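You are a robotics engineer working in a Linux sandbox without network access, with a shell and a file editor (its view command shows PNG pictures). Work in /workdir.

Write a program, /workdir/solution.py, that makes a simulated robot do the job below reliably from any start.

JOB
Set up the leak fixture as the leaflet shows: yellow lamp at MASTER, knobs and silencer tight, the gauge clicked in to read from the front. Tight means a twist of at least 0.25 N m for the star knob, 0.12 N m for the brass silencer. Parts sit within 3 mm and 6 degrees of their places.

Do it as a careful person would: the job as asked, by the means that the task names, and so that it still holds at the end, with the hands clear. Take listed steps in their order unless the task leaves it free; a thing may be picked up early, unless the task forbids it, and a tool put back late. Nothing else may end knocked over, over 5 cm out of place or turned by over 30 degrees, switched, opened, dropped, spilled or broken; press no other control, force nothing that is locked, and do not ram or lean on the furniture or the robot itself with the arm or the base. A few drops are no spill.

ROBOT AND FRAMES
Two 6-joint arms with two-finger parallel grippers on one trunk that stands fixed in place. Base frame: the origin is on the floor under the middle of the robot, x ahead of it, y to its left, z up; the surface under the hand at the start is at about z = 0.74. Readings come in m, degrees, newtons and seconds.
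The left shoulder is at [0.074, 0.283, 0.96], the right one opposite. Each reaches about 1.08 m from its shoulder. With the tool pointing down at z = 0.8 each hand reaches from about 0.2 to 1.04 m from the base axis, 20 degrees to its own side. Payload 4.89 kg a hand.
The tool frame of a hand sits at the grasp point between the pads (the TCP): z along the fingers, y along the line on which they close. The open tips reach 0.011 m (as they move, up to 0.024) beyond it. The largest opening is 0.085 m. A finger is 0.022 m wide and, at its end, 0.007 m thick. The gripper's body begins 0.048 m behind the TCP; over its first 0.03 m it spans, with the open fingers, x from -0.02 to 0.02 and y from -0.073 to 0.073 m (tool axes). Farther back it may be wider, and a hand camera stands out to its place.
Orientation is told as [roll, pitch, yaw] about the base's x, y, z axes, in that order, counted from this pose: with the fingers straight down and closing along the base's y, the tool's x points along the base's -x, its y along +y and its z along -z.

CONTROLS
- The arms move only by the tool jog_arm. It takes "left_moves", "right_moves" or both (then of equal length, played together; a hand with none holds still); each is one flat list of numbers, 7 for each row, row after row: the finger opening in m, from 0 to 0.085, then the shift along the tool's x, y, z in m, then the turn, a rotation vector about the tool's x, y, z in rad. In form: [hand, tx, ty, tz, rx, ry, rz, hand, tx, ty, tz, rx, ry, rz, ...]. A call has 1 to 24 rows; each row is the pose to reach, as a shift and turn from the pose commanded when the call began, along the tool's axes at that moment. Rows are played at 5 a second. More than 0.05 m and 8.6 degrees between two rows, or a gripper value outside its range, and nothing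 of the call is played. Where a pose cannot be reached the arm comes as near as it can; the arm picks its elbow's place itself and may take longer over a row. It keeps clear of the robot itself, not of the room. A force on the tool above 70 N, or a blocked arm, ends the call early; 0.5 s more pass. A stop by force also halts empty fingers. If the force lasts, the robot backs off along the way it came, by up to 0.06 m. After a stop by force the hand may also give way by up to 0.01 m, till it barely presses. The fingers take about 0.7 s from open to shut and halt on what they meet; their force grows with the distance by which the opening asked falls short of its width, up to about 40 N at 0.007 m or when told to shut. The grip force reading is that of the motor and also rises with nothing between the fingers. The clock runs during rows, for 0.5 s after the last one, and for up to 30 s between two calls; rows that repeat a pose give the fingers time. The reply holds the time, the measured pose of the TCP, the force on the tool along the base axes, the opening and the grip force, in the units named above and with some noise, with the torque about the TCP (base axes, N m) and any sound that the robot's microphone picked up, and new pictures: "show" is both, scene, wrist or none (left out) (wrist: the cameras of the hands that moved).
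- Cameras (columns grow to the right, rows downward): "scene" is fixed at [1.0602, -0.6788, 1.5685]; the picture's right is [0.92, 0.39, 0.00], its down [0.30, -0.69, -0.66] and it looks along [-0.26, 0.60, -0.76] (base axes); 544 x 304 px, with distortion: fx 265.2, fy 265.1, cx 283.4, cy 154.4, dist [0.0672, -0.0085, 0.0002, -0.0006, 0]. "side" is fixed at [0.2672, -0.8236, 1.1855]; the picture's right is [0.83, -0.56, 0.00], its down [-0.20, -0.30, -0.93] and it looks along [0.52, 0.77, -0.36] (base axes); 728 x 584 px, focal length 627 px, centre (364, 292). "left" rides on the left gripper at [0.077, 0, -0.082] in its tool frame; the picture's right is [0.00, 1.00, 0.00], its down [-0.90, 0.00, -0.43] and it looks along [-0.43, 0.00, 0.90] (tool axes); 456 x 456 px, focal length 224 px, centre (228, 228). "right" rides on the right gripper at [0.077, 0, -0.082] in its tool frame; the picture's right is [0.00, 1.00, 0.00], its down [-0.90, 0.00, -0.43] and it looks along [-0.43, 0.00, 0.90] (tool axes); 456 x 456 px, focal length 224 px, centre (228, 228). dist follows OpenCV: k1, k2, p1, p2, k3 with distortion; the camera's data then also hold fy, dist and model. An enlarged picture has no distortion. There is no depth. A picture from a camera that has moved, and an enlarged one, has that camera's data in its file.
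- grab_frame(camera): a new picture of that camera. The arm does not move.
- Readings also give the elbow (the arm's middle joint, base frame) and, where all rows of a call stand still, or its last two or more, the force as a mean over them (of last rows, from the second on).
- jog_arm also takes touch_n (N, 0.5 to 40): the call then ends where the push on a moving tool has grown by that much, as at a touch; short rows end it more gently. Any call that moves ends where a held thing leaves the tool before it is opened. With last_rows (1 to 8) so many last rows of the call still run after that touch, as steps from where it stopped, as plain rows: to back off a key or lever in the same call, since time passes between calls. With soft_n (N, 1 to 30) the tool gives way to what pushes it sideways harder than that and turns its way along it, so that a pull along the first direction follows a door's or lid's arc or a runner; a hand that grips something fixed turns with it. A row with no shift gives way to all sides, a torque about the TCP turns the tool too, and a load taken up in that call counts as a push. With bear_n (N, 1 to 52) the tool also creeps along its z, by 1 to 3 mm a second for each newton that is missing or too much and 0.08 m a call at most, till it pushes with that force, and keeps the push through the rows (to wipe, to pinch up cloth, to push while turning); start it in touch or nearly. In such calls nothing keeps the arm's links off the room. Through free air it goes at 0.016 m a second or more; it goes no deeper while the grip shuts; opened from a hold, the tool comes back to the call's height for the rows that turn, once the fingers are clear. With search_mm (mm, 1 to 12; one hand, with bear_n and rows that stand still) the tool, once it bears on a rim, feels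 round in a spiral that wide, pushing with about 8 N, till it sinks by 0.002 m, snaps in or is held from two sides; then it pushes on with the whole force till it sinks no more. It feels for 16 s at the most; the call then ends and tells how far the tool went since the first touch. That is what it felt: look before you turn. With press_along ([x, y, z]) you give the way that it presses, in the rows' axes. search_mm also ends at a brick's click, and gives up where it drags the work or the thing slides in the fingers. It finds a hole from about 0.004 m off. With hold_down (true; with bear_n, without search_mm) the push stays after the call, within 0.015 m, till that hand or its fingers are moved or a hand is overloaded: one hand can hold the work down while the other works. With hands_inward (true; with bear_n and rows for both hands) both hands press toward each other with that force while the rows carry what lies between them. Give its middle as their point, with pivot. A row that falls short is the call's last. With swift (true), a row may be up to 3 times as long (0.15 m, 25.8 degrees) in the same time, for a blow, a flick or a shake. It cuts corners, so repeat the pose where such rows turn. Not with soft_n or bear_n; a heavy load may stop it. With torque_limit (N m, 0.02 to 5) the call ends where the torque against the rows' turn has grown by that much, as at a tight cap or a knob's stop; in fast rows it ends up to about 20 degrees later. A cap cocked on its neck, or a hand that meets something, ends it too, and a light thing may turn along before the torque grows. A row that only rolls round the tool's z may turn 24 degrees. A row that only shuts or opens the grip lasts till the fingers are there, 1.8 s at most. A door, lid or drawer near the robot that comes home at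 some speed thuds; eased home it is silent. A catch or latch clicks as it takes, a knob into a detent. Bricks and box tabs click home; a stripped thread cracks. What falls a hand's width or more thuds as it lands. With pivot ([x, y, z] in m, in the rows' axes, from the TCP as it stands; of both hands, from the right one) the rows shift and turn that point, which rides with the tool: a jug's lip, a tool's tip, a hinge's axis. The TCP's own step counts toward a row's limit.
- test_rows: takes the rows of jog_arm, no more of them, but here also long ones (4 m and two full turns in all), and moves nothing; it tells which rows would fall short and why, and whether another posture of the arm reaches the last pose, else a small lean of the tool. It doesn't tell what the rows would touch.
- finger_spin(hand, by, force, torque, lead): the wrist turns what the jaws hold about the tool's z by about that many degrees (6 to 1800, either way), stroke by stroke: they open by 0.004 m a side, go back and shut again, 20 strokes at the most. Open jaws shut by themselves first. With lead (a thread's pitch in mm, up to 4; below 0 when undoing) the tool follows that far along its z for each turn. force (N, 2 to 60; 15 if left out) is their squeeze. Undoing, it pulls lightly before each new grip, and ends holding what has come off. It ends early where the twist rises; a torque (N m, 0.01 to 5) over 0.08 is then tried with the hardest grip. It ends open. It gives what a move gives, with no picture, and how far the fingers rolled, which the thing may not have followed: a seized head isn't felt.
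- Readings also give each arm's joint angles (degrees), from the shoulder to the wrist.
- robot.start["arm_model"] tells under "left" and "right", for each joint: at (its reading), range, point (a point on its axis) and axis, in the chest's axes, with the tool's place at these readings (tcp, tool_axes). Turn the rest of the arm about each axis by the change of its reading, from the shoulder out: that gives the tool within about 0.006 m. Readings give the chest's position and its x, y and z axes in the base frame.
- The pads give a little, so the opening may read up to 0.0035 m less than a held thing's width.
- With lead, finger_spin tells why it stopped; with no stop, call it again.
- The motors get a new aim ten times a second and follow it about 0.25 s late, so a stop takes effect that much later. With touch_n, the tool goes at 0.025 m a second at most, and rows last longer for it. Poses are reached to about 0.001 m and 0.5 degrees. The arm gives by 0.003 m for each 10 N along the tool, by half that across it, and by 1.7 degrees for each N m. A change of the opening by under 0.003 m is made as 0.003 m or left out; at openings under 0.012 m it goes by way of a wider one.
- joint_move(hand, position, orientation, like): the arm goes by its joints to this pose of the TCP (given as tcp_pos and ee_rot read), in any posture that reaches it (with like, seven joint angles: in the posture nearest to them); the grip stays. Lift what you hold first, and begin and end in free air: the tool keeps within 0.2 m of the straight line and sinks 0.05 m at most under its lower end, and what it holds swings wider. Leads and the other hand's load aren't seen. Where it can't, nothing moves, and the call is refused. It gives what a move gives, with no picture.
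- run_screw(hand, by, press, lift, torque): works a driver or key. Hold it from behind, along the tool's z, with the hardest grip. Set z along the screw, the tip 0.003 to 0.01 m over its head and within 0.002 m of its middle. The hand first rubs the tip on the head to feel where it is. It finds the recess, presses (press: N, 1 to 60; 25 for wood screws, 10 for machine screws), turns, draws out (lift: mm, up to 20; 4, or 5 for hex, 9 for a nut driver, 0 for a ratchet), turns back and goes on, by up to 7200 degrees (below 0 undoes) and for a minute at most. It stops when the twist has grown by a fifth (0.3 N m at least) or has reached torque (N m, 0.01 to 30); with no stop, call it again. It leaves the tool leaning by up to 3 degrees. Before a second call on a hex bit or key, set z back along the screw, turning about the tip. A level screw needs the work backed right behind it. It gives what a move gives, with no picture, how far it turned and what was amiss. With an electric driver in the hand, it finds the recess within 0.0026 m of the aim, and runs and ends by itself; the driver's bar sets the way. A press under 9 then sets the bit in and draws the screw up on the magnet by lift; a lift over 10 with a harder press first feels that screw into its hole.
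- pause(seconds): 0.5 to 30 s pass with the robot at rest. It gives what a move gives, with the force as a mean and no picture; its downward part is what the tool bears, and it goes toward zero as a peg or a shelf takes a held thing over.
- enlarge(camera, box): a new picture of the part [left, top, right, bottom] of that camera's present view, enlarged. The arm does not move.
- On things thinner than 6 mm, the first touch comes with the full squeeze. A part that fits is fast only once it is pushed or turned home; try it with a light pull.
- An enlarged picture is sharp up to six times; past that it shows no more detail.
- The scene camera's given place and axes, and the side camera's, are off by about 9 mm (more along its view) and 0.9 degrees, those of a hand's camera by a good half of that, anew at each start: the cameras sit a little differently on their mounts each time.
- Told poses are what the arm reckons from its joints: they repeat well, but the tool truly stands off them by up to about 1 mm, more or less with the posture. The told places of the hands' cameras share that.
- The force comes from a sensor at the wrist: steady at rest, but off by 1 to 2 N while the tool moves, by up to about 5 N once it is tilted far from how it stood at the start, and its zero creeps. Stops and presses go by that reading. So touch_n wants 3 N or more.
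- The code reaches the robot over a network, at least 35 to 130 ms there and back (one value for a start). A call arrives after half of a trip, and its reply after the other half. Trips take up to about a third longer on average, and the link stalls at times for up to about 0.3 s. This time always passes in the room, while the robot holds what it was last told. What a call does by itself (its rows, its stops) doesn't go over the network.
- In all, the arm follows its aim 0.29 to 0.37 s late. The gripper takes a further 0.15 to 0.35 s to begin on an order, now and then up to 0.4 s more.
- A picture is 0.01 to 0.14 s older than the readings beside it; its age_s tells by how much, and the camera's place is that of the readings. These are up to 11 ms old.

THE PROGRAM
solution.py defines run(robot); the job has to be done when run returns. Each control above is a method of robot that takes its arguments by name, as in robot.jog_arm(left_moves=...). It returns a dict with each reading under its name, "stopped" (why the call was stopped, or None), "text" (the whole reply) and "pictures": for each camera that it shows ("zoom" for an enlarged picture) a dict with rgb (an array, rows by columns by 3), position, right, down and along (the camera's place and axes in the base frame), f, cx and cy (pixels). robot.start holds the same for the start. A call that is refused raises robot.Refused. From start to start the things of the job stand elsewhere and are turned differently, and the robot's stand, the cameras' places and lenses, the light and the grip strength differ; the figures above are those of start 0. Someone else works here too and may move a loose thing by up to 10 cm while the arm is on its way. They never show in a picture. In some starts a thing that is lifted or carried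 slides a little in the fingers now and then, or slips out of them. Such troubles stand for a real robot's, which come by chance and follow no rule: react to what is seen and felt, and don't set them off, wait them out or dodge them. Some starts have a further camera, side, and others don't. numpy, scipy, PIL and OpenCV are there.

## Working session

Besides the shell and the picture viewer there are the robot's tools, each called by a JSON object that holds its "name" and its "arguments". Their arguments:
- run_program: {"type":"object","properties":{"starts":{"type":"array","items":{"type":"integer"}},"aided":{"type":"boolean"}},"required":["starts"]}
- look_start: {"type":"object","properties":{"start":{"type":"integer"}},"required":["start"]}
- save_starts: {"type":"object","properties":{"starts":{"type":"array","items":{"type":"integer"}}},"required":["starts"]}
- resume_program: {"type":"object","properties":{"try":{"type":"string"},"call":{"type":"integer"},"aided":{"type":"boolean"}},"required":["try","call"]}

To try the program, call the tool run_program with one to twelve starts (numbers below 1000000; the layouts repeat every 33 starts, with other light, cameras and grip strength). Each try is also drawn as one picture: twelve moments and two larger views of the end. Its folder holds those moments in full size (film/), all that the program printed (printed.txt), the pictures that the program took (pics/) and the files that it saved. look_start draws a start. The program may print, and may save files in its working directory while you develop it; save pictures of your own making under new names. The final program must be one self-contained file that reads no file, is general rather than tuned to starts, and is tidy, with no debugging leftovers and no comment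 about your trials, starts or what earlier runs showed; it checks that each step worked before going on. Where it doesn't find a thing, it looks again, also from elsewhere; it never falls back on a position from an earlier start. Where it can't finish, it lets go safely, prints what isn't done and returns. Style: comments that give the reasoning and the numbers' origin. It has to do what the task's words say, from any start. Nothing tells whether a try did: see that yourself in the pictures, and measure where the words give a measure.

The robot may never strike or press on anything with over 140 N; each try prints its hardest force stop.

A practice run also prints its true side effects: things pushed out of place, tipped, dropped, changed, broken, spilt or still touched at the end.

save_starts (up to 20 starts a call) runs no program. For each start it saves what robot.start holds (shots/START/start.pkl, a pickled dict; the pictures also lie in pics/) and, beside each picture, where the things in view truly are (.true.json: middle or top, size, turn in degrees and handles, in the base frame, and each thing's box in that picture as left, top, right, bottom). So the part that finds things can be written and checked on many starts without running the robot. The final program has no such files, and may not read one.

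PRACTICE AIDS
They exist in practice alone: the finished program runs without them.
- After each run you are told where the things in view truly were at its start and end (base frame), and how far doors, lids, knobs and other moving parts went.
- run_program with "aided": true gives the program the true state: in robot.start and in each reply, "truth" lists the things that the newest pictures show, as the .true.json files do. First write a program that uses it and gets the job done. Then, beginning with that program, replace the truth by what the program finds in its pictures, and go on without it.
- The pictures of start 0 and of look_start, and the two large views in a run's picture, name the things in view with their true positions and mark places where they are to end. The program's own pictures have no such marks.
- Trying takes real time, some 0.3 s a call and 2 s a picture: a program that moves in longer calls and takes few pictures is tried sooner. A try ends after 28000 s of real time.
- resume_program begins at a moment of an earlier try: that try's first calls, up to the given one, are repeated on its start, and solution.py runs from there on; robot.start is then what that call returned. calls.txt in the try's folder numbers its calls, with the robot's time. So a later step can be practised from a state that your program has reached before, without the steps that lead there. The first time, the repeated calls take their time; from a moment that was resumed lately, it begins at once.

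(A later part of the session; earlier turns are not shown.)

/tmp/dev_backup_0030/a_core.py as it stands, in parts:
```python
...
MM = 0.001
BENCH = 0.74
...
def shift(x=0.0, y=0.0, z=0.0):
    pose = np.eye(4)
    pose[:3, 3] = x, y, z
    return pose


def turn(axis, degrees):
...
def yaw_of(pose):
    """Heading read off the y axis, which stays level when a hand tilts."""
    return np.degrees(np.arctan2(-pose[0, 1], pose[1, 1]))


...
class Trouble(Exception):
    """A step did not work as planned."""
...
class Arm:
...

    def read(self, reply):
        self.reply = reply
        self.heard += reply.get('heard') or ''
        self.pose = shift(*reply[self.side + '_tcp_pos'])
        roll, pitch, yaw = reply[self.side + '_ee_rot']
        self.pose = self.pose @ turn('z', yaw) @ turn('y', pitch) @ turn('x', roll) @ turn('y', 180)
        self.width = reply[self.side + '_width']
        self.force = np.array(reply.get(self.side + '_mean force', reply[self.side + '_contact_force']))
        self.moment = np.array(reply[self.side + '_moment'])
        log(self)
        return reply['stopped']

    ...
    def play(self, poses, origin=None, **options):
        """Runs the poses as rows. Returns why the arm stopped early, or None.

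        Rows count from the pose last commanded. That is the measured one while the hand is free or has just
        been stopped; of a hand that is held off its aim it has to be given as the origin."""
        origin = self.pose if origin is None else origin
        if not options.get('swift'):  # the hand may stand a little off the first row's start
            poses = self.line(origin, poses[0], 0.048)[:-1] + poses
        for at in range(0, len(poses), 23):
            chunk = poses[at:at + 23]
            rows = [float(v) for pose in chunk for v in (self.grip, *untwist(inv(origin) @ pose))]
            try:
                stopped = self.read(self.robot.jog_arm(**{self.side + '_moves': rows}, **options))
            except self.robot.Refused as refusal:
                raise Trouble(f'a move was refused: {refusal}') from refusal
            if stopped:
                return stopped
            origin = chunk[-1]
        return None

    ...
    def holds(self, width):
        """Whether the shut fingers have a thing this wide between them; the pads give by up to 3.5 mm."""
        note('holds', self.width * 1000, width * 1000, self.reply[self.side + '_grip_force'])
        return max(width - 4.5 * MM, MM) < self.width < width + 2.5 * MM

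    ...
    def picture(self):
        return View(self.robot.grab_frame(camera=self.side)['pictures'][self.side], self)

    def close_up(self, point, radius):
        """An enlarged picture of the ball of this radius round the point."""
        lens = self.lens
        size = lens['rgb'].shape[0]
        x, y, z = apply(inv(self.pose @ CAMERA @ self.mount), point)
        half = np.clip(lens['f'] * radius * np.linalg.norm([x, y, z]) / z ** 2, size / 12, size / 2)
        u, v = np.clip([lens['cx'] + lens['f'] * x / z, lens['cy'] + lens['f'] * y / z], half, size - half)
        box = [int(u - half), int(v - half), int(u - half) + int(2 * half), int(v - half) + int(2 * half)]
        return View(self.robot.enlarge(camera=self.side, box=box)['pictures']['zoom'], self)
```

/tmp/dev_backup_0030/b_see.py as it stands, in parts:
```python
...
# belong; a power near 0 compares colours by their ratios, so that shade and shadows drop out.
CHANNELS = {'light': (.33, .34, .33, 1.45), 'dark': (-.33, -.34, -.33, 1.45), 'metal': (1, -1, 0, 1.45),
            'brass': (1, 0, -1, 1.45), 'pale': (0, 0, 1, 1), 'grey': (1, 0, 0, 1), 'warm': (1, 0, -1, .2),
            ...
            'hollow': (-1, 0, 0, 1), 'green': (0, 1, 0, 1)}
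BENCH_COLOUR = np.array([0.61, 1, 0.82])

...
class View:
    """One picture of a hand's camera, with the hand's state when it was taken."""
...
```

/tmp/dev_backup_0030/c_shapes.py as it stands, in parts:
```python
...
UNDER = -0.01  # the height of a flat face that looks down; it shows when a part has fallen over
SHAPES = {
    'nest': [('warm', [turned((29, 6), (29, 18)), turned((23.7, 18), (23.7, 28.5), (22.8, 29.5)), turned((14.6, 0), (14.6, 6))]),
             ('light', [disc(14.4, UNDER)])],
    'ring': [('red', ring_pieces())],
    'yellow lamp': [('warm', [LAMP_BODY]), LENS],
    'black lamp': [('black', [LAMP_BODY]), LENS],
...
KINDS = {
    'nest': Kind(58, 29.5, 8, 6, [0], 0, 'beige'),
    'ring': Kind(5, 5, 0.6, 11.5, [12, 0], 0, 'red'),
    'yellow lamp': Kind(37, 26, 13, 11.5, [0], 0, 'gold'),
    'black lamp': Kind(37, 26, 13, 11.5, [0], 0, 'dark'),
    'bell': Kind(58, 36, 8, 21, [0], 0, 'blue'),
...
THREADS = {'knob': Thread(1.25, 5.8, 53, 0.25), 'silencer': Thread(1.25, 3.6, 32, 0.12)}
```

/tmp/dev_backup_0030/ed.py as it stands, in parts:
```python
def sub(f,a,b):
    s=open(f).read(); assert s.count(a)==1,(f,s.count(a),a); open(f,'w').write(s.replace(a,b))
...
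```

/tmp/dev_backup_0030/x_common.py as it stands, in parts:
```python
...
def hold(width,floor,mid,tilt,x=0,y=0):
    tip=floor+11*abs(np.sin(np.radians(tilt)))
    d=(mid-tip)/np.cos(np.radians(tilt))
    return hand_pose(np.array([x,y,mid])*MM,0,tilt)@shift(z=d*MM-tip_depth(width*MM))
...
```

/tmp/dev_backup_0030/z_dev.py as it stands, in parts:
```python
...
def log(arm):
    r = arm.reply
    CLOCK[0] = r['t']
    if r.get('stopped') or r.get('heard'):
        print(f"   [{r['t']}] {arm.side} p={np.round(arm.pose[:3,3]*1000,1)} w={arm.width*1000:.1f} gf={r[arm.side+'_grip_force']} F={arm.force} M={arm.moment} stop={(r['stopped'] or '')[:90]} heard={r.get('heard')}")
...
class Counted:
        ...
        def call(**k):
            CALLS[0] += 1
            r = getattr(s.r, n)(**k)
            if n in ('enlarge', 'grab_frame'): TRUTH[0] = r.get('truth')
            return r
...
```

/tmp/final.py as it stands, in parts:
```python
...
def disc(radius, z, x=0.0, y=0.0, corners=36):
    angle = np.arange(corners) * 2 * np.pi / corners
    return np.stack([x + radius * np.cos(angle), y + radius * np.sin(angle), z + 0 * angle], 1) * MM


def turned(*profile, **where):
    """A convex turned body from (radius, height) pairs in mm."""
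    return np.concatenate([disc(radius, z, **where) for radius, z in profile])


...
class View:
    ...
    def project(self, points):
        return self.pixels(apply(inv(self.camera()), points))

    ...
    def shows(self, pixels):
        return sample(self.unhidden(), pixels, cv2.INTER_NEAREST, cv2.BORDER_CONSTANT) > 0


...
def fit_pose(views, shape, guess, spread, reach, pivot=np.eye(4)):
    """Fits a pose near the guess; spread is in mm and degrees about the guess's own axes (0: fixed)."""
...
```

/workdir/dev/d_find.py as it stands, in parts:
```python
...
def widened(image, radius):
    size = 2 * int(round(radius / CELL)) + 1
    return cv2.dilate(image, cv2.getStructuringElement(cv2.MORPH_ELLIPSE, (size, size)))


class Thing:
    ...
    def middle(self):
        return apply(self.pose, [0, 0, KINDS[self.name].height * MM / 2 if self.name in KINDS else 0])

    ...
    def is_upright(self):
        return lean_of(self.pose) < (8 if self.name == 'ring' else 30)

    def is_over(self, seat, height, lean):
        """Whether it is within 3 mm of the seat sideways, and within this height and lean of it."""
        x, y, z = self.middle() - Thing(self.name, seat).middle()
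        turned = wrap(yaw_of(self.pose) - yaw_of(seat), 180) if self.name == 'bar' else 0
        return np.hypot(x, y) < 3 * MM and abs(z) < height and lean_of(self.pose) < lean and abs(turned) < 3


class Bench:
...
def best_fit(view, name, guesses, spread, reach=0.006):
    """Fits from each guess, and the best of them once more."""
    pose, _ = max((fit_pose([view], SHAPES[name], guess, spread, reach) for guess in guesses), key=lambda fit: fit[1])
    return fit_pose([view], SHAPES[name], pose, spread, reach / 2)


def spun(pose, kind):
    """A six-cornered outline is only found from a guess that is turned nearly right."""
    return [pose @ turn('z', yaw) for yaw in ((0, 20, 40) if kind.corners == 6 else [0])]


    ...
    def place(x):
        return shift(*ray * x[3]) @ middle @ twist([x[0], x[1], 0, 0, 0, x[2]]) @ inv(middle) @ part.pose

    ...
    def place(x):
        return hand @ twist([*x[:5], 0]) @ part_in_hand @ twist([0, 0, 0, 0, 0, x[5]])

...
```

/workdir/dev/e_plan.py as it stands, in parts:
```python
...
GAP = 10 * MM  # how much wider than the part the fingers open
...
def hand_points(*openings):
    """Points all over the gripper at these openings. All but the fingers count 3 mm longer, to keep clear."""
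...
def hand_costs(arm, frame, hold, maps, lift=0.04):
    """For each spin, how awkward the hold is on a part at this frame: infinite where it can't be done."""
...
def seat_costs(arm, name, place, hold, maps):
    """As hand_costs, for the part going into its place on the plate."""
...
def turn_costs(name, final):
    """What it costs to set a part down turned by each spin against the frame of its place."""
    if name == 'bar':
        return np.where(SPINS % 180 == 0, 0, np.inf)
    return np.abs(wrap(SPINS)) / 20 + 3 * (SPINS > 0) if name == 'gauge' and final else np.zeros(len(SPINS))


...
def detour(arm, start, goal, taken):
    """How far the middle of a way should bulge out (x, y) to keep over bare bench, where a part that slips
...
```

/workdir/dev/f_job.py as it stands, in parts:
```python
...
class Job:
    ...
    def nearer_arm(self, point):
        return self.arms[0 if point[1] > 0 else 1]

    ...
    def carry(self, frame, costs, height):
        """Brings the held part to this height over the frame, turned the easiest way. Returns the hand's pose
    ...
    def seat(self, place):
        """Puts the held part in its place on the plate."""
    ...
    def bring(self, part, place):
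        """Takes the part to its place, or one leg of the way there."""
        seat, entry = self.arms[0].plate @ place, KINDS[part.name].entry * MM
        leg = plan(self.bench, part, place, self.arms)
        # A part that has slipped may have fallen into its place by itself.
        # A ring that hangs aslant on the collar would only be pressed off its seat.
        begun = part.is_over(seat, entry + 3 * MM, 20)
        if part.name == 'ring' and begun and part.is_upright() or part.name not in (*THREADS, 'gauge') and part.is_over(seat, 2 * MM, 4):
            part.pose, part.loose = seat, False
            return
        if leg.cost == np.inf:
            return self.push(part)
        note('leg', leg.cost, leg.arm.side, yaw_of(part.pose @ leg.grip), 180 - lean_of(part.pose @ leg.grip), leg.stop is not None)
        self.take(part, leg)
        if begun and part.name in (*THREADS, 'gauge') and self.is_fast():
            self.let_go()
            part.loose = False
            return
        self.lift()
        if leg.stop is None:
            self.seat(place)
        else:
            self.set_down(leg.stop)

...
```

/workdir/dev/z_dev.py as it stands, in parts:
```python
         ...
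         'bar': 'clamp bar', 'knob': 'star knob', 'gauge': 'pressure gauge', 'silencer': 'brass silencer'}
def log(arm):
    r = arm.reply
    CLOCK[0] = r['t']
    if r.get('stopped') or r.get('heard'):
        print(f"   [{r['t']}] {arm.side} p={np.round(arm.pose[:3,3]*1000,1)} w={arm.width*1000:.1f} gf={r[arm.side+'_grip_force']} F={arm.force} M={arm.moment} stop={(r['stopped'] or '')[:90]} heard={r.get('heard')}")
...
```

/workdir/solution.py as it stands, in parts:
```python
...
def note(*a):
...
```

```bash
cp -r /workdir/dev /tmp/dev_backup_0150; cd /workdir/dev; python3 - <<'P'
from ed import *
sub('a_core.py', """    def read(self, reply):""", """    def call(self, control, **arguments):
        try:
            return getattr(self.robot, control)(**arguments)
        except self.robot.Refused as refusal:
            raise Trouble(f'{control} was refused: {refusal}') from refusal

    def read(self, reply):""")
sub('a_core.py', """            try:
                stopped = self.read(self.robot.jog_arm(**{self.side + '_moves': rows}, **options))
            except self.robot.Refused as refusal:
                raise Trouble(f'a move was refused: {refusal}') from refusal
""", """            stopped = self.read(self.call('jog_arm', **{self.side + '_moves': rows}, **options))
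""")
sub('a_core.py', "View(self.robot.grab_frame(camera=self.side)[", "View(self.call('grab_frame', camera=self.side)[")
sub('a_core.py', "View(self.robot.enlarge(camera=self.side, box=box)[", "View(self.call('enlarge', camera=self.side, box=box)[")
P
./mkfinal /tmp/final.py; awk 'length>120{print FILENAME": "FNR": "length": "$0}' a_core.py b_see.py c_shapes.py d_find.py e_plan.py f_job.py | grep -v ': *note('; python3 - <<'P'
import ast,re,collections
src=open('/tmp/final.py').read(); t=ast.parse(src)
loads=collections.Counter(n.id for n in ast.walk(t) if isinstance(n,ast.Name) and isinstance(n.ctx,ast.Load))
attrs=collections.Counter(n.attr for n in ast.walk(t) if isinstance(n,ast.Attribute) and isinstance(n.ctx,ast.Load))
for n in ast.walk(t):
    if isinstance(n,(ast.FunctionDef,ast.ClassDef)) and not loads[n.name] and not attrs[n.name] and not n.name.startswith('__'): print('unused def',n.name)
    if isinstance(n,(ast.Import,ast.ImportFrom)):
        for a in n.names:
            if not loads[a.asname or a.name]: print('unused import',a.name)
    if isinstance(n,ast.Attribute) and isinstance(n.ctx,ast.Store) and not attrs[n.attr]: print('unused attr',n.attr)
for n in t.body:
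    if isinstance(n,ast.Assign):
        for m in ast.walk(n.targets[0]):
            if isinstance(m,ast.Name) and not loads[m.id]: print('unused global',m.id)
for f in ast.walk(t):
    if isinstance(f,ast.FunctionDef):
        L={n.id for n in ast.walk(f) if isinstance(n,ast.Name) and isinstance(n.ctx,ast.Load)}
        S={n.id for n in ast.walk(f) if isinstance(n,ast.Name) and isinstance(n.ctx,ast.Store)}|{a.arg for a in f.args.args}
        u=S-L-{'_','self'}
        if u: print('unused local',f.name,u)
for ch in re.findall(r"'(\w+)': \(", src[src.index('CHANNELS'):src.index('BENCH_COLOUR')]):
    if src.count(f"'{ch}'")<2: print('channel',ch)
P
grep -n "note\|log(\|truth\|pickle\|open(" /tmp/final.py
```

```text
1671 /tmp/final.py
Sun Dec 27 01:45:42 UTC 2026
c_shapes.py: 17: 129:     'nest': [('warm', [turned((29, 6), (29, 18)), turned((23.7, 18), (23.7, 28.5), (22.8, 29.5)), turned((14.6, 0), (14.6, 6))]),
c_shapes.py: 22: 128:     'bell': [('blue', [turned((29, 25), (29, 30))]), ('grey', [disc(8, 36), disc(29, UNDER)]), ('hollow', [disc(24.5, UNDER)])],
d_find.py: 162: 130:             if thing.loose and thing.name in KINDS and thing is not but and view.shows(view.project(thing.points())).mean() > 0.7:
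d_find.py: 267: 123:     return shift(*place[:2], BENCH + kind.width * MM / 2) @ turn('z', yaw) @ turn('y', 90) @ shift(z=-kind.height * MM / 2)
d_find.py: 308: 127:         return fit_pose(views, shape, guess, (5, 5, 5, 3 if name == 'bar' else 15, 15, 15 * bool(kind.corners)), reach, middle)
d_find.py: 351: 121:     return [('dark' if channel == 'black' else channel, pieces) for channel, pieces in SHAPES[name] if channel != 'dark']
e_plan.py: 31: 132:         found += [hold_at((0, y, -6), tilt, 0.15 * tilt, 6.5, abs(tilt) / 15) for y in (27.3, -27.3) for tilt in range(-40, 41, 10)]
e_plan.py: 38: 132:         found += [hold_at((5 * np.sign(tilt), 0, kind.floor + 5), tilt, 0, kind.width, 3) for tilt in (70, 90, 110, -70, -90, -110)]
e_plan.py: 41: 128:             found += [hold_at((0, 0, -7 + abs(tilt) / 8), tilt, aside, kind.height, 3 + abs(tilt) / 20 + abs(aside) / 8, across)
e_plan.py: 70: 126:     points = hand_points(hold.width, hold.width + GAP) @ poses[usable, :3, :3].transpose(0, 2, 1) + poses[usable, None, :3, 3]
e_plan.py: 141: 122:         return any(min(hand_costs(arm, shift(*way) @ part.pose, hold, others[1:]) + turn_costs(part.name, False)) < np.inf
e_plan.py: 176: 122:     beyond = (far > max(0.85, far[0, 0], far[0, -1])) | (ways[..., 0] < 0.5) | (abs(ways[..., 1] - 0.2 * arm.sign) > 0.42)
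e_plan.py: 185: 125:     bulge = detour(arm, start[:3, 3], goal[:3, 3], widened(np.uint8(heights > BENCH + 3 * MM), 0.02)) if low else np.zeros(2)
f_job.py: 120: 121:         pose, share = best_fit(view, part.name, spun(seated.pose, kind), (2, 2, 2, 3, 3, 10 * bool(kind.corners)), 0.005)
f_job.py: 172: 124:             arm, yaw = (leg.arm, yaw_of(part.pose @ leg.grip)) if leg.cost < np.inf else (self.nearer_arm(part.middle()), 0)
f_job.py: 255: 123:         goal = self.carry(stop, lambda hold, maps: hand_costs(arm, stop, hold, maps) + turn_costs(part.name, False), 0.004)
f_job.py: 263: 137:         goal = self.carry(arm.plate @ place, lambda hold, maps: seat_costs(arm, name, place, hold, maps) + turn_costs(name, True), entry)
f_job.py: 441: 137:         if part.name == 'ring' and begun and part.is_upright() or part.name not in (*THREADS, 'gauge') and part.is_over(seat, 2 * MM, 4):
unused attr reply
686:        In truth it rises at about 60 degrees, which leaves the fingers room at its foot."""
1359:        """Looks whether the part has moved in the fingers, and if so notes how it is held now."""
```

```bash
cd /workdir/dev; python3 - <<'P'
from ed import *
sub('a_core.py', "        self.reply = reply\n", "")
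sub('a_core.py', "        log(self)\n", "        log(self, reply)\n")
sub('a_core.py', ", width * 1000, self.reply[self.side + '_grip_force'])", ", width * 1000)")
sub('z_dev.py', "def log(arm):\n    r = arm.reply\n", "def log(arm, r):\n")
sub('mkfinal', "log(self)", "log(self, reply)")
sub('c_shapes.py', """    'nest': [('warm', [turned((29, 6), (29, 18)), turned((23.7, 18), (23.7, 28.5), (22.8, 29.5)), turned((14.6, 0), (14.6, 6))]),
""", """    'nest': [('warm', [turned((29, 6), (29, 18)), turned((23.7, 18), (23.7, 28.5), (22.8, 29.5)),
                       turned((14.6, 0), (14.6, 6))]),
""")
sub('c_shapes.py', "disc(29, UNDER)]), ('hollow'", "disc(29, UNDER)]),\n             ('hollow'")
sub('d_find.py', """            if thing.loose and thing.name in KINDS and thing is not but and view.shows(view.project(thing.points())).mean() > 0.7:
""", """            in_view = view.shows(view.project(thing.points())).mean() > 0.7
            if in_view and thing.loose and thing.name in KINDS and thing is not but:
""")
sub('d_find.py', """    return shift(*place[:2], BENCH + kind.width * MM / 2) @ turn('z', yaw) @ turn('y', 90) @ shift(z=-kind.height * MM / 2)
""", """    middle = shift(*place[:2], BENCH + kind.width * MM / 2)
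    return middle @ turn('z', yaw) @ turn('y', 90) @ shift(z=-kind.height * MM / 2)
""")
sub('d_find.py', """        return fit_pose(views, shape, guess, (5, 5, 5, 3 if name == 'bar' else 15, 15, 15 * bool(kind.corners)), reach, middle)
""", """        spread = (5, 5, 5, 3 if name == 'bar' else 15, 15, 15 * bool(kind.corners))
        return fit_pose(views, shape, guess, spread, reach, middle)
""")
sub('d_find.py', "else channel, pieces) for channel, pieces in SHAPES[name] if channel != 'dark']", "else channel, pieces)\n            for channel, pieces in SHAPES[name] if channel != 'dark']")
sub('e_plan.py', "6.5, abs(tilt) / 15) for y in", "6.5, abs(tilt) / 15)\n                  for y in")
sub('e_plan.py', "kind.width, 3) for tilt in (70, 90", "kind.width, 3)\n                  for tilt in (70, 90")
sub('e_plan.py', "kind.height, 3 + abs(tilt) / 20 + abs(aside) / 8, across)", "kind.height,\n                              3 + abs(tilt) / 20 + abs(aside) / 8, across)")
sub('e_plan.py', """    points = hand_points(hold.width, hold.width + GAP) @ poses[usable, :3, :3].transpose(0, 2, 1) + poses[usable, None, :3, 3]
""", """    poses = poses[usable]
    points = hand_points(hold.width, hold.width + GAP) @ poses[:, :3, :3].transpose(0, 2, 1) + poses[:, None, :3, 3]
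""")
sub('e_plan.py', """        return any(min(hand_costs(arm, shift(*way) @ part.pose, hold, others[1:]) + turn_costs(part.name, False)) < np.inf
""", """        there = shift(*way) @ part.pose
        return any(min(hand_costs(arm, there, hold, others[1:]) + turn_costs(part.name, False)) < np.inf
""")
sub('e_plan.py', """    beyond = (far > max(0.85, far[0, 0], far[0, -1])) | (ways[..., 0] < 0.5) | (abs(ways[..., 1] - 0.2 * arm.sign) > 0.42)
""", """    beyond = ((far > max(0.85, far[0, 0], far[0, -1]))
              | (ways[..., 0] < 0.5) | (abs(ways[..., 1] - 0.2 * arm.sign) > 0.42))
""")
sub('e_plan.py', """    bulge = detour(arm, start[:3, 3], goal[:3, 3], widened(np.uint8(heights > BENCH + 3 * MM), 0.02)) if low else np.zeros(2)
""", """    bulge = np.zeros(2)
    if low:
        bulge = detour(arm, start[:3, 3], goal[:3, 3], widened(np.uint8(heights > BENCH + 3 * MM), 0.02))
""")
sub('f_job.py', """        pose, share = best_fit(view, part.name, spun(seated.pose, kind), (2, 2, 2, 3, 3, 10 * bool(kind.corners)), 0.005)
""", """        spread = (2, 2, 2, 3, 3, 10 * bool(kind.corners))
        pose, share = best_fit(view, part.name, spun(seated.pose, kind), spread, 0.005)
""")
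sub('f_job.py', """            arm, yaw = (leg.arm, yaw_of(part.pose @ leg.grip)) if leg.cost < np.inf else (self.nearer_arm(part.middle()), 0)
""", """            arm, yaw = self.nearer_arm(part.middle()), 0
            if leg.cost < np.inf:  # the look is taken by the hand that will grip it, turned as for the grip
                arm, yaw = leg.arm, yaw_of(part.pose @ leg.grip)
""")
sub('f_job.py', """        goal = self.carry(stop, lambda hold, maps: hand_costs(arm, stop, hold, maps) + turn_costs(part.name, False), 0.004)
""", """        turns = turn_costs(part.name, False)
        goal = self.carry(stop, lambda hold, maps: hand_costs(arm, stop, hold, maps) + turns, 0.004)
""")
sub('f_job.py', """        goal = self.carry(arm.plate @ place, lambda hold, maps: seat_costs(arm, name, place, hold, maps) + turn_costs(name, True), entry)
""", """        turns = turn_costs(name, True)
        goal = self.carry(arm.plate @ place, lambda hold, maps: seat_costs(arm, name, place, hold, maps) + turns, entry)
""")
sub('f_job.py', """        # A part that has slipped may have fallen into its place by itself.
        # A ring that hangs aslant on the collar would only be pressed off its seat.
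        begun = part.is_over(seat, entry + 3 * MM, 20)
        if part.name == 'ring' and begun and part.is_upright() or part.name not in (*THREADS, 'gauge') and part.is_over(seat, 2 * MM, 4):
""", """        # A part that has slipped may have fallen into its place by itself. A ring that lies level on the collar
        # only wants pressing; one that hangs aslant would be pressed off its seat, so it is taken up again.
        begun = part.is_over(seat, entry + 3 * MM, 20)
        if (part.name == 'ring' and begun and part.is_upright()
                or part.name not in (*THREADS, 'gauge') and part.is_over(seat, 2 * MM, 4)):
""")
sub('d_find.py', "        In truth it rises at about 60 degrees", "        It really rises at about 60 degrees")
P
./mkfinal /tmp/final.py; awk 'length>120{print FNR": "length}' /tmp/final.py; grep -n "^[^#]*\b\(note\|log\)(" /tmp/final.py; python3 - <<'P'
import re
s=open('/tmp/final.py').read()
# spacing between top-level blocks
for m in re.finditer(r'\n\n\n\n+', s): print('many blanks at', s[:m.start()].count('\n'))
for m in re.finditer(r'[^\n]\n\n(# -----|def |class )', s): print('one blank before', s[:m.end()].count('\n')+1, s[m.start():m.end()+50].split('\n')[2][:80])
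for m in re.finditer(r'[^\n]\n(def |class )', s): print('no blank before', s[:m.end()].count('\n')+1)
P
grep -n "#\|\"\"\"" /tmp/final.py | cut -c1-170 | sed -n 1,400p | grep -i "start\|trial\|run\b\|earlier\|tried\|test"
```

```text
1690 /tmp/final.py
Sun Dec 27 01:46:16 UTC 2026
many blanks at 487
one blank before 27 def shift(x=0.0, y=0.0, z=0.0):
one blank before 494 def ring_pieces(count=24):
one blank before 561 # -------------------------------------------------------
one blank before 563 def band(inner, outer):
one blank before 790 def fit_plate_and_mount(arm, views, guess):
one blank before 944 # -------------------------------------------------------
no blank before 992
103:    # Link lengths from robot.start['arm_model']: upper arm and forearm together, the sideways
165:        """Poses from start to goal, turning the way round that the last joint allows."""
184:        if not options.get('swift'):  # the hand may stand a little off the first row's start
855:    across = [np.eye(3) - 0.9999 * np.outer(ray, ray) for ray in rays]  # short of 1, for rays that run side by side
1082:        """The greatest share of the part that meets something on the way. It slides along what it only grazes."""
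1343:        # The last 12 mm run square to the closing line, so that the pads of a sloping grip pass the part.
1514:        """Turns a started thread home, stroke by stroke, and then on till it is tight."""
```

```bash
cd /workdir/dev; cat > mkfinal <<'P'
#!/bin/bash
cd /workdir/dev; out=${1:-../solution.py}
cat a_core.py b_see.py c_shapes.py d_find.py e_plan.py f_job.py | grep -v '^ *note(\|^ *log(self, reply)' | python3 -c "
import re,sys
s=re.sub(r'\n+(# -{20,})', r'\n\n\n\1', sys.stdin.read())
sys.stdout.write(s.rstrip()+'\n')" > $out
python3 -m py_compile $out; wc -l $out; md5sum $out; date
P
./mkfinal; sed -n '1,22p;484,496p;555,566p' ../solution.py; tail -22 ../solution.py
```

```text
1691 ../solution.py
d05089a71ff655a8135fb51fa38c095f  ../solution.py
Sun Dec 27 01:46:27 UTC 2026
"""Sets up the leak fixture in the leaflet's order: nests, seal rings, lamps, bells, clamp bar, star knobs,
gauge and silencer.

Only the hands' cameras are used. A survey finds the plate and the parts by their colours; close-ups then
measure each part by fitting its known shape to the picture's edges, before it is gripped, while it is held
and once it is in place. A part that has been moved or has fallen is looked for anew.
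Lengths are in metres unless marked as mm, angles in degrees, and poses in the base frame.
"""

from collections import namedtuple
from copy import copy
from functools import cache
from itertools import combinations, product

import cv2
import numpy as np
from scipy.optimize import least_squares
from scipy.spatial.transform import Rotation

MM = 0.001
BENCH = 0.74
UP = np.array([0.0, 0.0, 1.0])
        vector[free] = x
        return guess @ pivot @ twist(vector) @ inv(pivot)

    x, share = fit_edges(views, shape, place, spread[free], reach)
    return place(x), share


# ---------------------------------------------------------------- the kit (mm, measured in close-ups)

def ring_pieces(count=24):
    section = [(24.4, 0.8), (25.2, 0), (28.7, 0), (29.5, 0.8), (29.5, 4.2), (28.7, 5), (25.2, 5), (24.4, 4.2)]
    cuts = np.stack([disc(radius, z, corners=2 * count) for radius, z in section], 1)
    return [np.concatenate([cuts[(2 * k + j) % (2 * count)] for j in range(3)]) for k in range(count)]
# Pitch, travel from the first bite to the seat, and the opening at which the fingers swing clear round the
# corners (mm); the twist that counts as tight (N m).
Thread = namedtuple('Thread', 'pitch travel clear tight')
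THREADS = {'knob': Thread(1.25, 5.8, 53, 0.25), 'silencer': Thread(1.25, 3.6, 32, 0.12)}


# ---------------------------------------------------------------- finding things by their colours

def band(inner, outer):
    return lambda x, y: (np.hypot(x, y) >= inner) & (np.hypot(x, y) <= outer)


            try:
                if self.load or any(arm.pose[2, 3] < 0.83 for arm in self.arms):
                    self.make_safe()
                for arm in self.arms if self.bench else []:
                    self.travel(arm, arm.home)
                return
            except Trouble as trouble:
                print(f'On the way back: {trouble}')


def run(robot):
    job, to_do = Job(robot), list(STEPS)
    try:
        job.survey()
        while to_do:
            name, y, z = to_do[0]
            job.fit(name, shift(0, y * MM, z * MM) @ turn('z', 90 if name == 'bar' else 0))
            to_do.pop(0)
        print('The fixture is set up.')
    except Trouble as trouble:
        print(f'Stopped: {trouble}. Not done:', ', '.join(name for name, _, _ in to_do))
    job.withdraw()
```

{"name": "run_program", "arguments": {"starts": [66]}}

```text
start 66: the program ran to its end; ended at 1337 s after 663 calls; force stops 0; side effects: none; picture: runs/045_start66/film.png
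truly, at the start (base frame, m): nylon nest middle [0.688, 0.088, 0.755], turned -48.0 degrees; seal ring middle [0.62, -0.272, 0.754], turned -68.0 degrees; master marker lamp middle [0.791, -0.125, 0.753], turned 44.0 degrees; test bell middle [0.682, 0.253, 0.758], turned 165.0 degrees; nylon nest middle [0.809, 0.134, 0.755], turned 166.0 degrees; seal ring middle [0.653, -0.356, 0.754], turned -68.0 degrees; marker lamp middle [0.779, -0.019, 0.753], turned -91.0 degrees; test bell middle [0.94, 0.416, 0.758], turned 127.0 degrees; clamp bar middle [0.609, -0.088, 0.747], turned -157.0 degrees; star knob middle [0.926, -0.342, 0.752], turned -75.0 degrees; star knob middle [0.962, -0.419, 0.752], turned -119.0 degrees; pressure gauge middle [0.809, 0.294, 0.767], turned -39.0 degrees; brass silencer middle [0.91, 0.184, 0.751], turned 162.0 degrees; seal rest middle [0.637, -0.314, 0.746], turned -68.0 degrees; fittings holder middle [0.8, 0.268, 0.75], turned -109.0 degrees
truly, at the end (base frame, m): nylon nest middle [0.89, -0.095, 0.77], turned -36.0 degrees; seal ring middle [0.891, -0.005, 0.776], turned -35.0 degrees; master marker lamp middle [0.89, -0.005, 0.787], turned 62.0 degrees; test bell middle [0.89, -0.095, 0.797], turned 146.0 degrees; nylon nest middle [0.89, -0.005, 0.77], turned 119.0 degrees; seal ring middle [0.89, -0.095, 0.776], turned -65.0 degrees; marker lamp middle [0.89, -0.095, 0.787], turned -73.0 degrees; test bell middle [0.89, -0.005, 0.797], turned 85.0 degrees; clamp bar middle [0.89, -0.05, 0.822], turned -90.0 degrees; star knob middle [0.89, 0.062, 0.841], turned 91.0 degrees; star knob middle [0.89, -0.162, 0.841], turned 49.0 degrees; pressure gauge middle [0.89, 0.125, 0.791], turned -90.0 degrees; brass silencer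 middle [0.89, -0.225, 0.787], turned 168.0 degrees; seal rest middle [0.637, -0.314, 0.746], turned -68.0 degrees; fittings holder middle [0.8, 0.268, 0.75], turned -109.0 degrees
ring: stopped in row 7 (right hand): the held thing left the tool; the commanded pose is now the measured one
knob: the thread did not take
silencer: stopped in row 12 (right hand): the held thing left the tool; the commanded pose is now the measured one
silencer: the thread did not take
The fixture is set up.
```

{"name": "run_program", "arguments": {"starts": [20,21,22,23,24]}}

```text
start 20: the program ran to its end; ended at 1268 s after 648 calls; force stops 0; side effects: none; picture: runs/046_start20/film.png
truly, at the start (base frame, m): nylon nest middle [0.659, 0.405, 0.755], turned -84.0 degrees; seal ring middle [0.715, -0.295, 0.754], turned -109.0 degrees; master marker lamp middle [0.733, -0.135, 0.753], turned 156.0 degrees; test bell middle [0.805, 0.235, 0.758], turned -24.0 degrees; nylon nest middle [0.781, 0.113, 0.755], turned 168.0 degrees; seal ring middle [0.685, -0.38, 0.754], turned -109.0 degrees; marker lamp middle [0.736, 0.012, 0.753], turned -52.0 degrees; test bell middle [0.591, 0.243, 0.758], turned -152.0 degrees; clamp bar middle [0.577, -0.165, 0.747], turned -108.0 degrees; star knob middle [0.792, -0.41, 0.752], turned -87.0 degrees; star knob middle [0.833, -0.326, 0.752], turned -94.0 degrees; pressure gauge middle [0.92, 0.286, 0.767], turned -14.0 degrees; brass silencer middle [0.927, 0.222, 0.773], turned -84.0 degrees; fittings holder middle [0.923, 0.258, 0.75], turned -84.0 degrees; seal rest middle [0.7, -0.338, 0.746], turned -109.0 degrees
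truly, at the end (base frame, m): nylon nest middle [0.89, -0.006, 0.77], turned -144.0 degrees; seal ring middle [0.891, -0.005, 0.776], turned -70.0 degrees; master marker lamp middle [0.89, -0.006, 0.787], turned 175.0 degrees; test bell middle [0.89, -0.094, 0.797], turned -72.0 degrees; nylon nest middle [0.89, -0.095, 0.77], turned -180.0 degrees; seal ring middle [0.89, -0.094, 0.776], turned -125.0 degrees; marker lamp middle [0.89, -0.095, 0.787], turned -41.0 degrees; test bell middle [0.89, -0.006, 0.797], turned -170.0 degrees; clamp bar middle [0.89, -0.05, 0.822], turned -90.0 degrees; star knob middle [0.89, -0.162, 0.841], turned -14.0 degrees; star knob middle [0.89, 0.062, 0.841], turned 100.0 degrees; pressure gauge middle [0.89, 0.125, 0.791], turned -90.0 degrees; brass silencer middle [0.89, -0.225, 0.787], turned -2.0 degrees; seal rest middle [0.7, -0.338, 0.746], turned -109.0 degrees
knob: stopped in row 15 (right hand): the held thing left the tool; the commanded pose is now the measured one
knob: the thread did not take
knob: the thread did not take
The fixture is set up.

start 21: the program ran to its end; ended at 1109 s after 577 calls; force stops 0; side effects: none; picture: runs/046_start21/film.png
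truly, at the start (base frame, m): nylon nest middle [0.664, 0.316, 0.755], turned -176.0 degrees; seal ring middle [0.712, -0.446, 0.754], turned -95.0 degrees; master marker lamp middle [0.78, -0.26, 0.753], turned 131.0 degrees; test bell middle [0.788, 0.277, 0.758], turned -68.0 degrees; nylon nest middle [0.757, -0.021, 0.755], turned -102.0 degrees; seal ring middle [0.705, -0.536, 0.754], turned -95.0 degrees; marker lamp middle [0.744, -0.164, 0.753], turned 71.0 degrees; test bell middle [0.785, 0.098, 0.758], turned -8.0 degrees; clamp bar middle [0.609, 0.037, 0.747], turned -126.0 degrees; star knob middle [0.804, -0.421, 0.752], turned -124.0 degrees; star knob middle [0.853, -0.548, 0.752], turned -93.0 degrees; pressure gauge middle [0.903, 0.236, 0.767], turned -45.0 degrees; brass silencer middle [0.876, 0.178, 0.773], turned -115.0 degrees
truly, at the end (base frame, m): nylon nest middle [0.89, -0.105, 0.77], turned 124.0 degrees; seal ring middle [0.89, -0.105, 0.776], turned -37.0 degrees; master marker lamp middle [0.889, -0.105, 0.787], turned 156.0 degrees; test bell middle [0.889, -0.105, 0.797], turned -122.0 degrees; nylon nest middle [0.89, -0.195, 0.77], turned -77.0 degrees; seal ring middle [0.89, -0.195, 0.776], turned -38.0 degrees; marker lamp middle [0.889, -0.195, 0.787], turned 95.0 degrees; test bell middle [0.889, -0.194, 0.797], turned -2.0 degrees; clamp bar middle [0.891, -0.15, 0.822], turned -90.0 degrees; star knob middle [0.89, -0.038, 0.841], turned 27.0 degrees; star knob middle [0.89, -0.262, 0.841], turned 87.0 degrees; pressure gauge middle [0.89, 0.025, 0.791], turned -89.0 degrees; brass silencer middle [0.89, -0.325, 0.787], turned -64.0 degrees; seal rest middle [0.709, -0.491, 0.746], turned -95.0 degrees
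yellow lamp: it is not where it was seen
bar: it does not sit in its place
knob: the thread did not take
The fixture is set up.

start 22: the program ran to its end; ended at 1086 s after 556 calls; force stops 0; side effects: none; picture: runs/046_start22/film.png
truly, at the start (base frame, m): nylon nest middle [0.69, 0.354, 0.755], turned -131.0 degrees; seal ring middle [0.631, -0.184, 0.754], turned -74.0 degrees; master marker lamp middle [0.79, -0.106, 0.753], turned -5.0 degrees; test bell middle [1.072, 0.292, 0.758], turned 21.0 degrees; nylon nest middle [0.576, 0.118, 0.755], turned -55.0 degrees; seal ring middle [0.656, -0.271, 0.754], turned -74.0 degrees; marker lamp middle [0.752, 0.138, 0.753], turned -122.0 degrees; test bell middle [0.727, 0.234, 0.758], turned -52.0 degrees; clamp bar middle [0.66, 0.019, 0.747], turned -4.0 degrees; star knob middle [0.784, -0.304, 0.752], turned -108.0 degrees; star knob middle [0.881, -0.382, 0.752], turned -154.0 degrees; pressure gauge middle [0.828, 0.322, 0.767], turned -13.0 degrees; brass silencer middle [0.836, 0.258, 0.773], turned -83.0 degrees; seal rest middle [0.643, -0.227, 0.746], turned -74.0 degrees
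truly, at the end (base frame, m): nylon nest middle [0.89, 0.045, 0.77], turned -180.0 degrees; seal ring middle [0.89, 0.045, 0.776], turned -48.0 degrees; master marker lamp middle [0.891, 0.046, 0.787], turned -17.0 degrees; test bell middle [0.89, 0.045, 0.797], turned 33.0 degrees; nylon nest middle [0.89, -0.045, 0.77], turned -49.0 degrees; seal ring middle [0.89, -0.046, 0.776], turned -58.0 degrees; marker lamp middle [0.89, -0.046, 0.787], turned -109.0 degrees; test bell middle [0.89, -0.046, 0.797], turned -52.0 degrees; clamp bar middle [0.89, 0.0, 0.822], turned -90.0 degrees; star knob middle [0.89, 0.112, 0.841], turned 82.0 degrees; star knob middle [0.89, -0.112, 0.841], turned 19.0 degrees; pressure gauge middle [0.89, 0.175, 0.791], turned -89.0 degrees; brass silencer middle [0.89, -0.175, 0.787], turned -6.0 degrees; seal rest middle [0.643, -0.227, 0.746], turned -74.0 degrees; fittings holder middle [0.832, 0.294, 0.75], turned -83.0 degrees
The fixture is set up.

start 23: the program ran to its end; ended at 483 s after 261 calls; force stops 0; side effects: none; picture: runs/046_start23/film.png
truly, at the start (base frame, m): nylon nest middle [0.56, 0.19, 0.755], turned 102.0 degrees; seal ring middle [0.649, -0.234, 0.754], turned -62.0 degrees; master marker lamp middle [0.783, -0.07, 0.753], turned 31.0 degrees; test bell middle [1.105, 0.259, 0.758], turned -50.0 degrees; nylon nest middle [0.698, 0.396, 0.755], turned 137.0 degrees; seal ring middle [0.691, -0.314, 0.754], turned -62.0 degrees; marker lamp middle [0.789, 0.046, 0.753], turned 78.0 degrees; test bell middle [0.739, 0.261, 0.758], turned -13.0 degrees; clamp bar middle [0.675, -0.052, 0.747], turned 69.0 degrees; star knob middle [0.819, -0.325, 0.752], turned 2.0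 degrees; star knob middle [0.915, -0.454, 0.752], turned 1.0 degrees; pressure gauge middle [0.784, 0.413, 0.761], turned 126.0 degrees; brass silencer middle [0.86, 0.222, 0.773], turned -94.0 degrees; seal rest middle [0.67, -0.274, 0.746], turned -62.0 degrees
truly, at the end (base frame, m): nylon nest middle [0.89, -0.095, 0.77], turned 101.0 degrees; seal ring middle [0.891, -0.004, 0.776], turned -34.0 degrees; master marker lamp middle [0.89, -0.005, 0.787], turned 43.0 degrees; test bell middle [1.146, 0.31, 0.758], turned -56.0 degrees; nylon nest middle [0.89, -0.005, 0.77], turned 78.0 degrees; seal ring middle [0.89, -0.095, 0.776], turned -55.0 degrees; marker lamp middle [0.89, -0.095, 0.787], turned 90.0 degrees; test bell middle [0.89, -0.004, 0.797], turned -67.0 degrees; clamp bar middle [0.675, -0.052, 0.747], turned 69.0 degrees; star knob middle [0.819, -0.325, 0.752], turned 2.0 degrees; star knob middle [0.915, -0.454, 0.752], turned 1.0 degrees; pressure gauge middle [0.784, 0.413, 0.761], turned 126.0 degrees; brass silencer middle [0.86, 0.222, 0.773], turned -94.0 degrees; seal rest middle [0.67, -0.274, 0.746], turned -62.0 degrees; fittings holder middle [0.863, 0.258, 0.75], turned -94.0 degrees
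bell: there is no room to grip it
bell: there is no room to grip it
bell: there is no room to grip it
bell: there is no room to grip it
bell: there is no room to grip it
bell: there is no room to grip it
bell: there is no room to grip it
bell: there is no room to grip it
bell: there is no room to grip it
bell: there is no room to grip it
Stopped: the bell could not be fitted. Not done: bell, bar, knob, knob, gauge, silencer

start 24: the program ran to its end; ended at 1105 s after 551 calls; force stops 0; side effects: none; picture: runs/046_start24/film.png
truly, at the start (base frame, m): nylon nest middle [0.792, 0.444, 0.755], turned 90.0 degrees; seal ring middle [0.704, -0.252, 0.754], turned -118.0 degrees; master marker lamp middle [0.792, -0.055, 0.753], turned -139.0 degrees; test bell middle [0.809, 0.184, 0.758], turned -141.0 degrees; nylon nest middle [0.685, 0.268, 0.755], turned 17.0 degrees; seal ring middle [0.661, -0.331, 0.754], turned -118.0 degrees; marker lamp middle [0.786, 0.035, 0.753], turned -76.0 degrees; test bell middle [0.612, 0.17, 0.758], turned -92.0 degrees; clamp bar middle [0.69, -0.027, 0.747], turned 73.0 degrees; star knob middle [0.937, -0.286, 0.752], turned -63.0 degrees; star knob middle [0.949, -0.382, 0.752], turned -105.0 degrees; pressure gauge middle [1.039, 0.319, 0.761], turned 3.0 degrees; brass silencer middle [0.808, 0.274, 0.773], turned -94.0 degrees; fittings holder middle [0.811, 0.31, 0.75], turned -94.0 degrees; seal rest middle [0.682, -0.292, 0.746], turned -118.0 degrees
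truly, at the end (base frame, m): nylon nest middle [0.89, 0.045, 0.77], turned 35.0 degrees; seal ring middle [0.89, 0.046, 0.776], turned -106.0 degrees; master marker lamp middle [0.891, 0.045, 0.787], turned -157.0 degrees; test bell middle [0.891, 0.045, 0.797], turned -177.0 degrees; nylon nest middle [0.89, -0.045, 0.77], turned -20.0 degrees; seal ring middle [0.89, -0.045, 0.776], turned -113.0 degrees; marker lamp middle [0.89, -0.046, 0.787], turned -58.0 degrees; test bell middle [0.89, -0.045, 0.797], turned -92.0 degrees; clamp bar middle [0.89, 0.001, 0.822], turned 90.0 degrees; star knob middle [0.89, 0.112, 0.841], turned 127.0 degrees; star knob middle [0.89, -0.112, 0.841], turned 66.0 degrees; pressure gauge middle [0.89, 0.175, 0.791], turned -88.0 degrees; brass silencer middle [0.89, -0.175, 0.787], turned -18.0 degrees; seal rest middle [0.682, -0.292, 0.746], turned -118.0 degrees; fittings holder middle [0.811, 0.31, 0.75], turned -94.0 degrees
The fixture is set up.
```

```bash
cd /workdir; md5sum solution.py; cp solution.py /tmp/final_v1.py; sed -n '195,262p' runs/046_start23/calls.txt | awk '{printf "%s ", $0; if(NR%4==0) print ""}'; echo; ls runs/046_start23/pics | grep png | tail -40 | tr '\n' ' '; ls runs/046_start23 runs/046_start23/film
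```

```text
d05089a71ff655a8135fb51fa38c095f  solution.py
195 371.8 s enlarge 196 377.0 s jog_arm 197 378.4 s jog_arm 198 379.7 s jog_arm 
199 382.8 s jog_arm 200 386.9 s jog_arm 201 388.6 s jog_arm 202 393.7 s jog_arm 
203 393.9 s grab_frame 204 394.0 s enlarge 205 399.5 s jog_arm 206 400.9 s jog_arm 
207 402.2 s jog_arm 208 405.3 s jog_arm 209 408.4 s jog_arm 210 410.1 s jog_arm 
211 414.8 s jog_arm 212 414.9 s grab_frame 213 415.0 s enlarge 214 417.3 s jog_arm 
215 418.9 s jog_arm 216 421.3 s jog_arm 217 421.4 s grab_frame 218 421.6 s enlarge 
219 423.9 s jog_arm 220 425.4 s jog_arm 221 427.8 s jog_arm 222 427.9 s grab_frame 
223 428.1 s enlarge 224 430.2 s jog_arm 225 431.7 s jog_arm 226 434.2 s jog_arm 
227 434.3 s grab_frame 228 434.5 s enlarge 229 436.6 s jog_arm 230 438.1 s jog_arm 
231 440.6 s jog_arm 232 440.7 s grab_frame 233 440.9 s enlarge 234 443.1 s jog_arm 
235 444.6 s jog_arm 236 447.1 s jog_arm 237 447.2 s grab_frame 238 447.4 s enlarge 
239 449.5 s jog_arm 240 451.0 s jog_arm 241 453.5 s jog_arm 242 453.6 s grab_frame 
243 453.7 s enlarge 244 456.0 s jog_arm 245 457.6 s jog_arm 246 460.0 s jog_arm 
247 460.2 s grab_frame 248 460.3 s enlarge 249 462.7 s jog_arm 250 464.2 s jog_arm 
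251 466.7 s jog_arm 252 466.8 s grab_frame 253 466.9 s enlarge 254 469.3 s jog_arm 
255 470.8 s jog_arm 256 473.3 s jog_arm 257 473.4 s grab_frame 258 473.6 s enlarge 
259 480.2 s jog_arm 260 481.5 s jog_arm 261 483.4 s jog_arm 
161_zoom.png 163_right.png 164_zoom.png 167_zoom.png 174_zoom.png 182_zoom.png 184_right.png 185_zoom.png 188_zoom.png 195_zoom.png 202_zoom.png 207_left.png 208_zoom.png 210_zoom.png 219_zoom.png 226_zoom.png 228_left.png 229_zoom.png 238_left.png 239_zoom.png 248_left.png 249_zoom.png 254_left.png 255_zoom.png 259_left.png 260_zoom.png 264_left.png 265_zoom.png 269_left.png 270_zoom.png 275_left.png 276_zoom.png 280_left.png 281_zoom.png 285_left.png 286_zoom.png 290_left.png 291_zoom.png 296_left.png 297_zoom.png runs/046_start23:
calls.txt
film
film.png
pics
printed.txt
solution.py

runs/046_start23/film:
00_0s.png
01_27s.png
02_49s.png
03_86s.png
04_113s.png
05_137s.png
06_178s.png
07_215s.png
08_268s.png
09_335s.png
10_400s.png
11_483s.png
```

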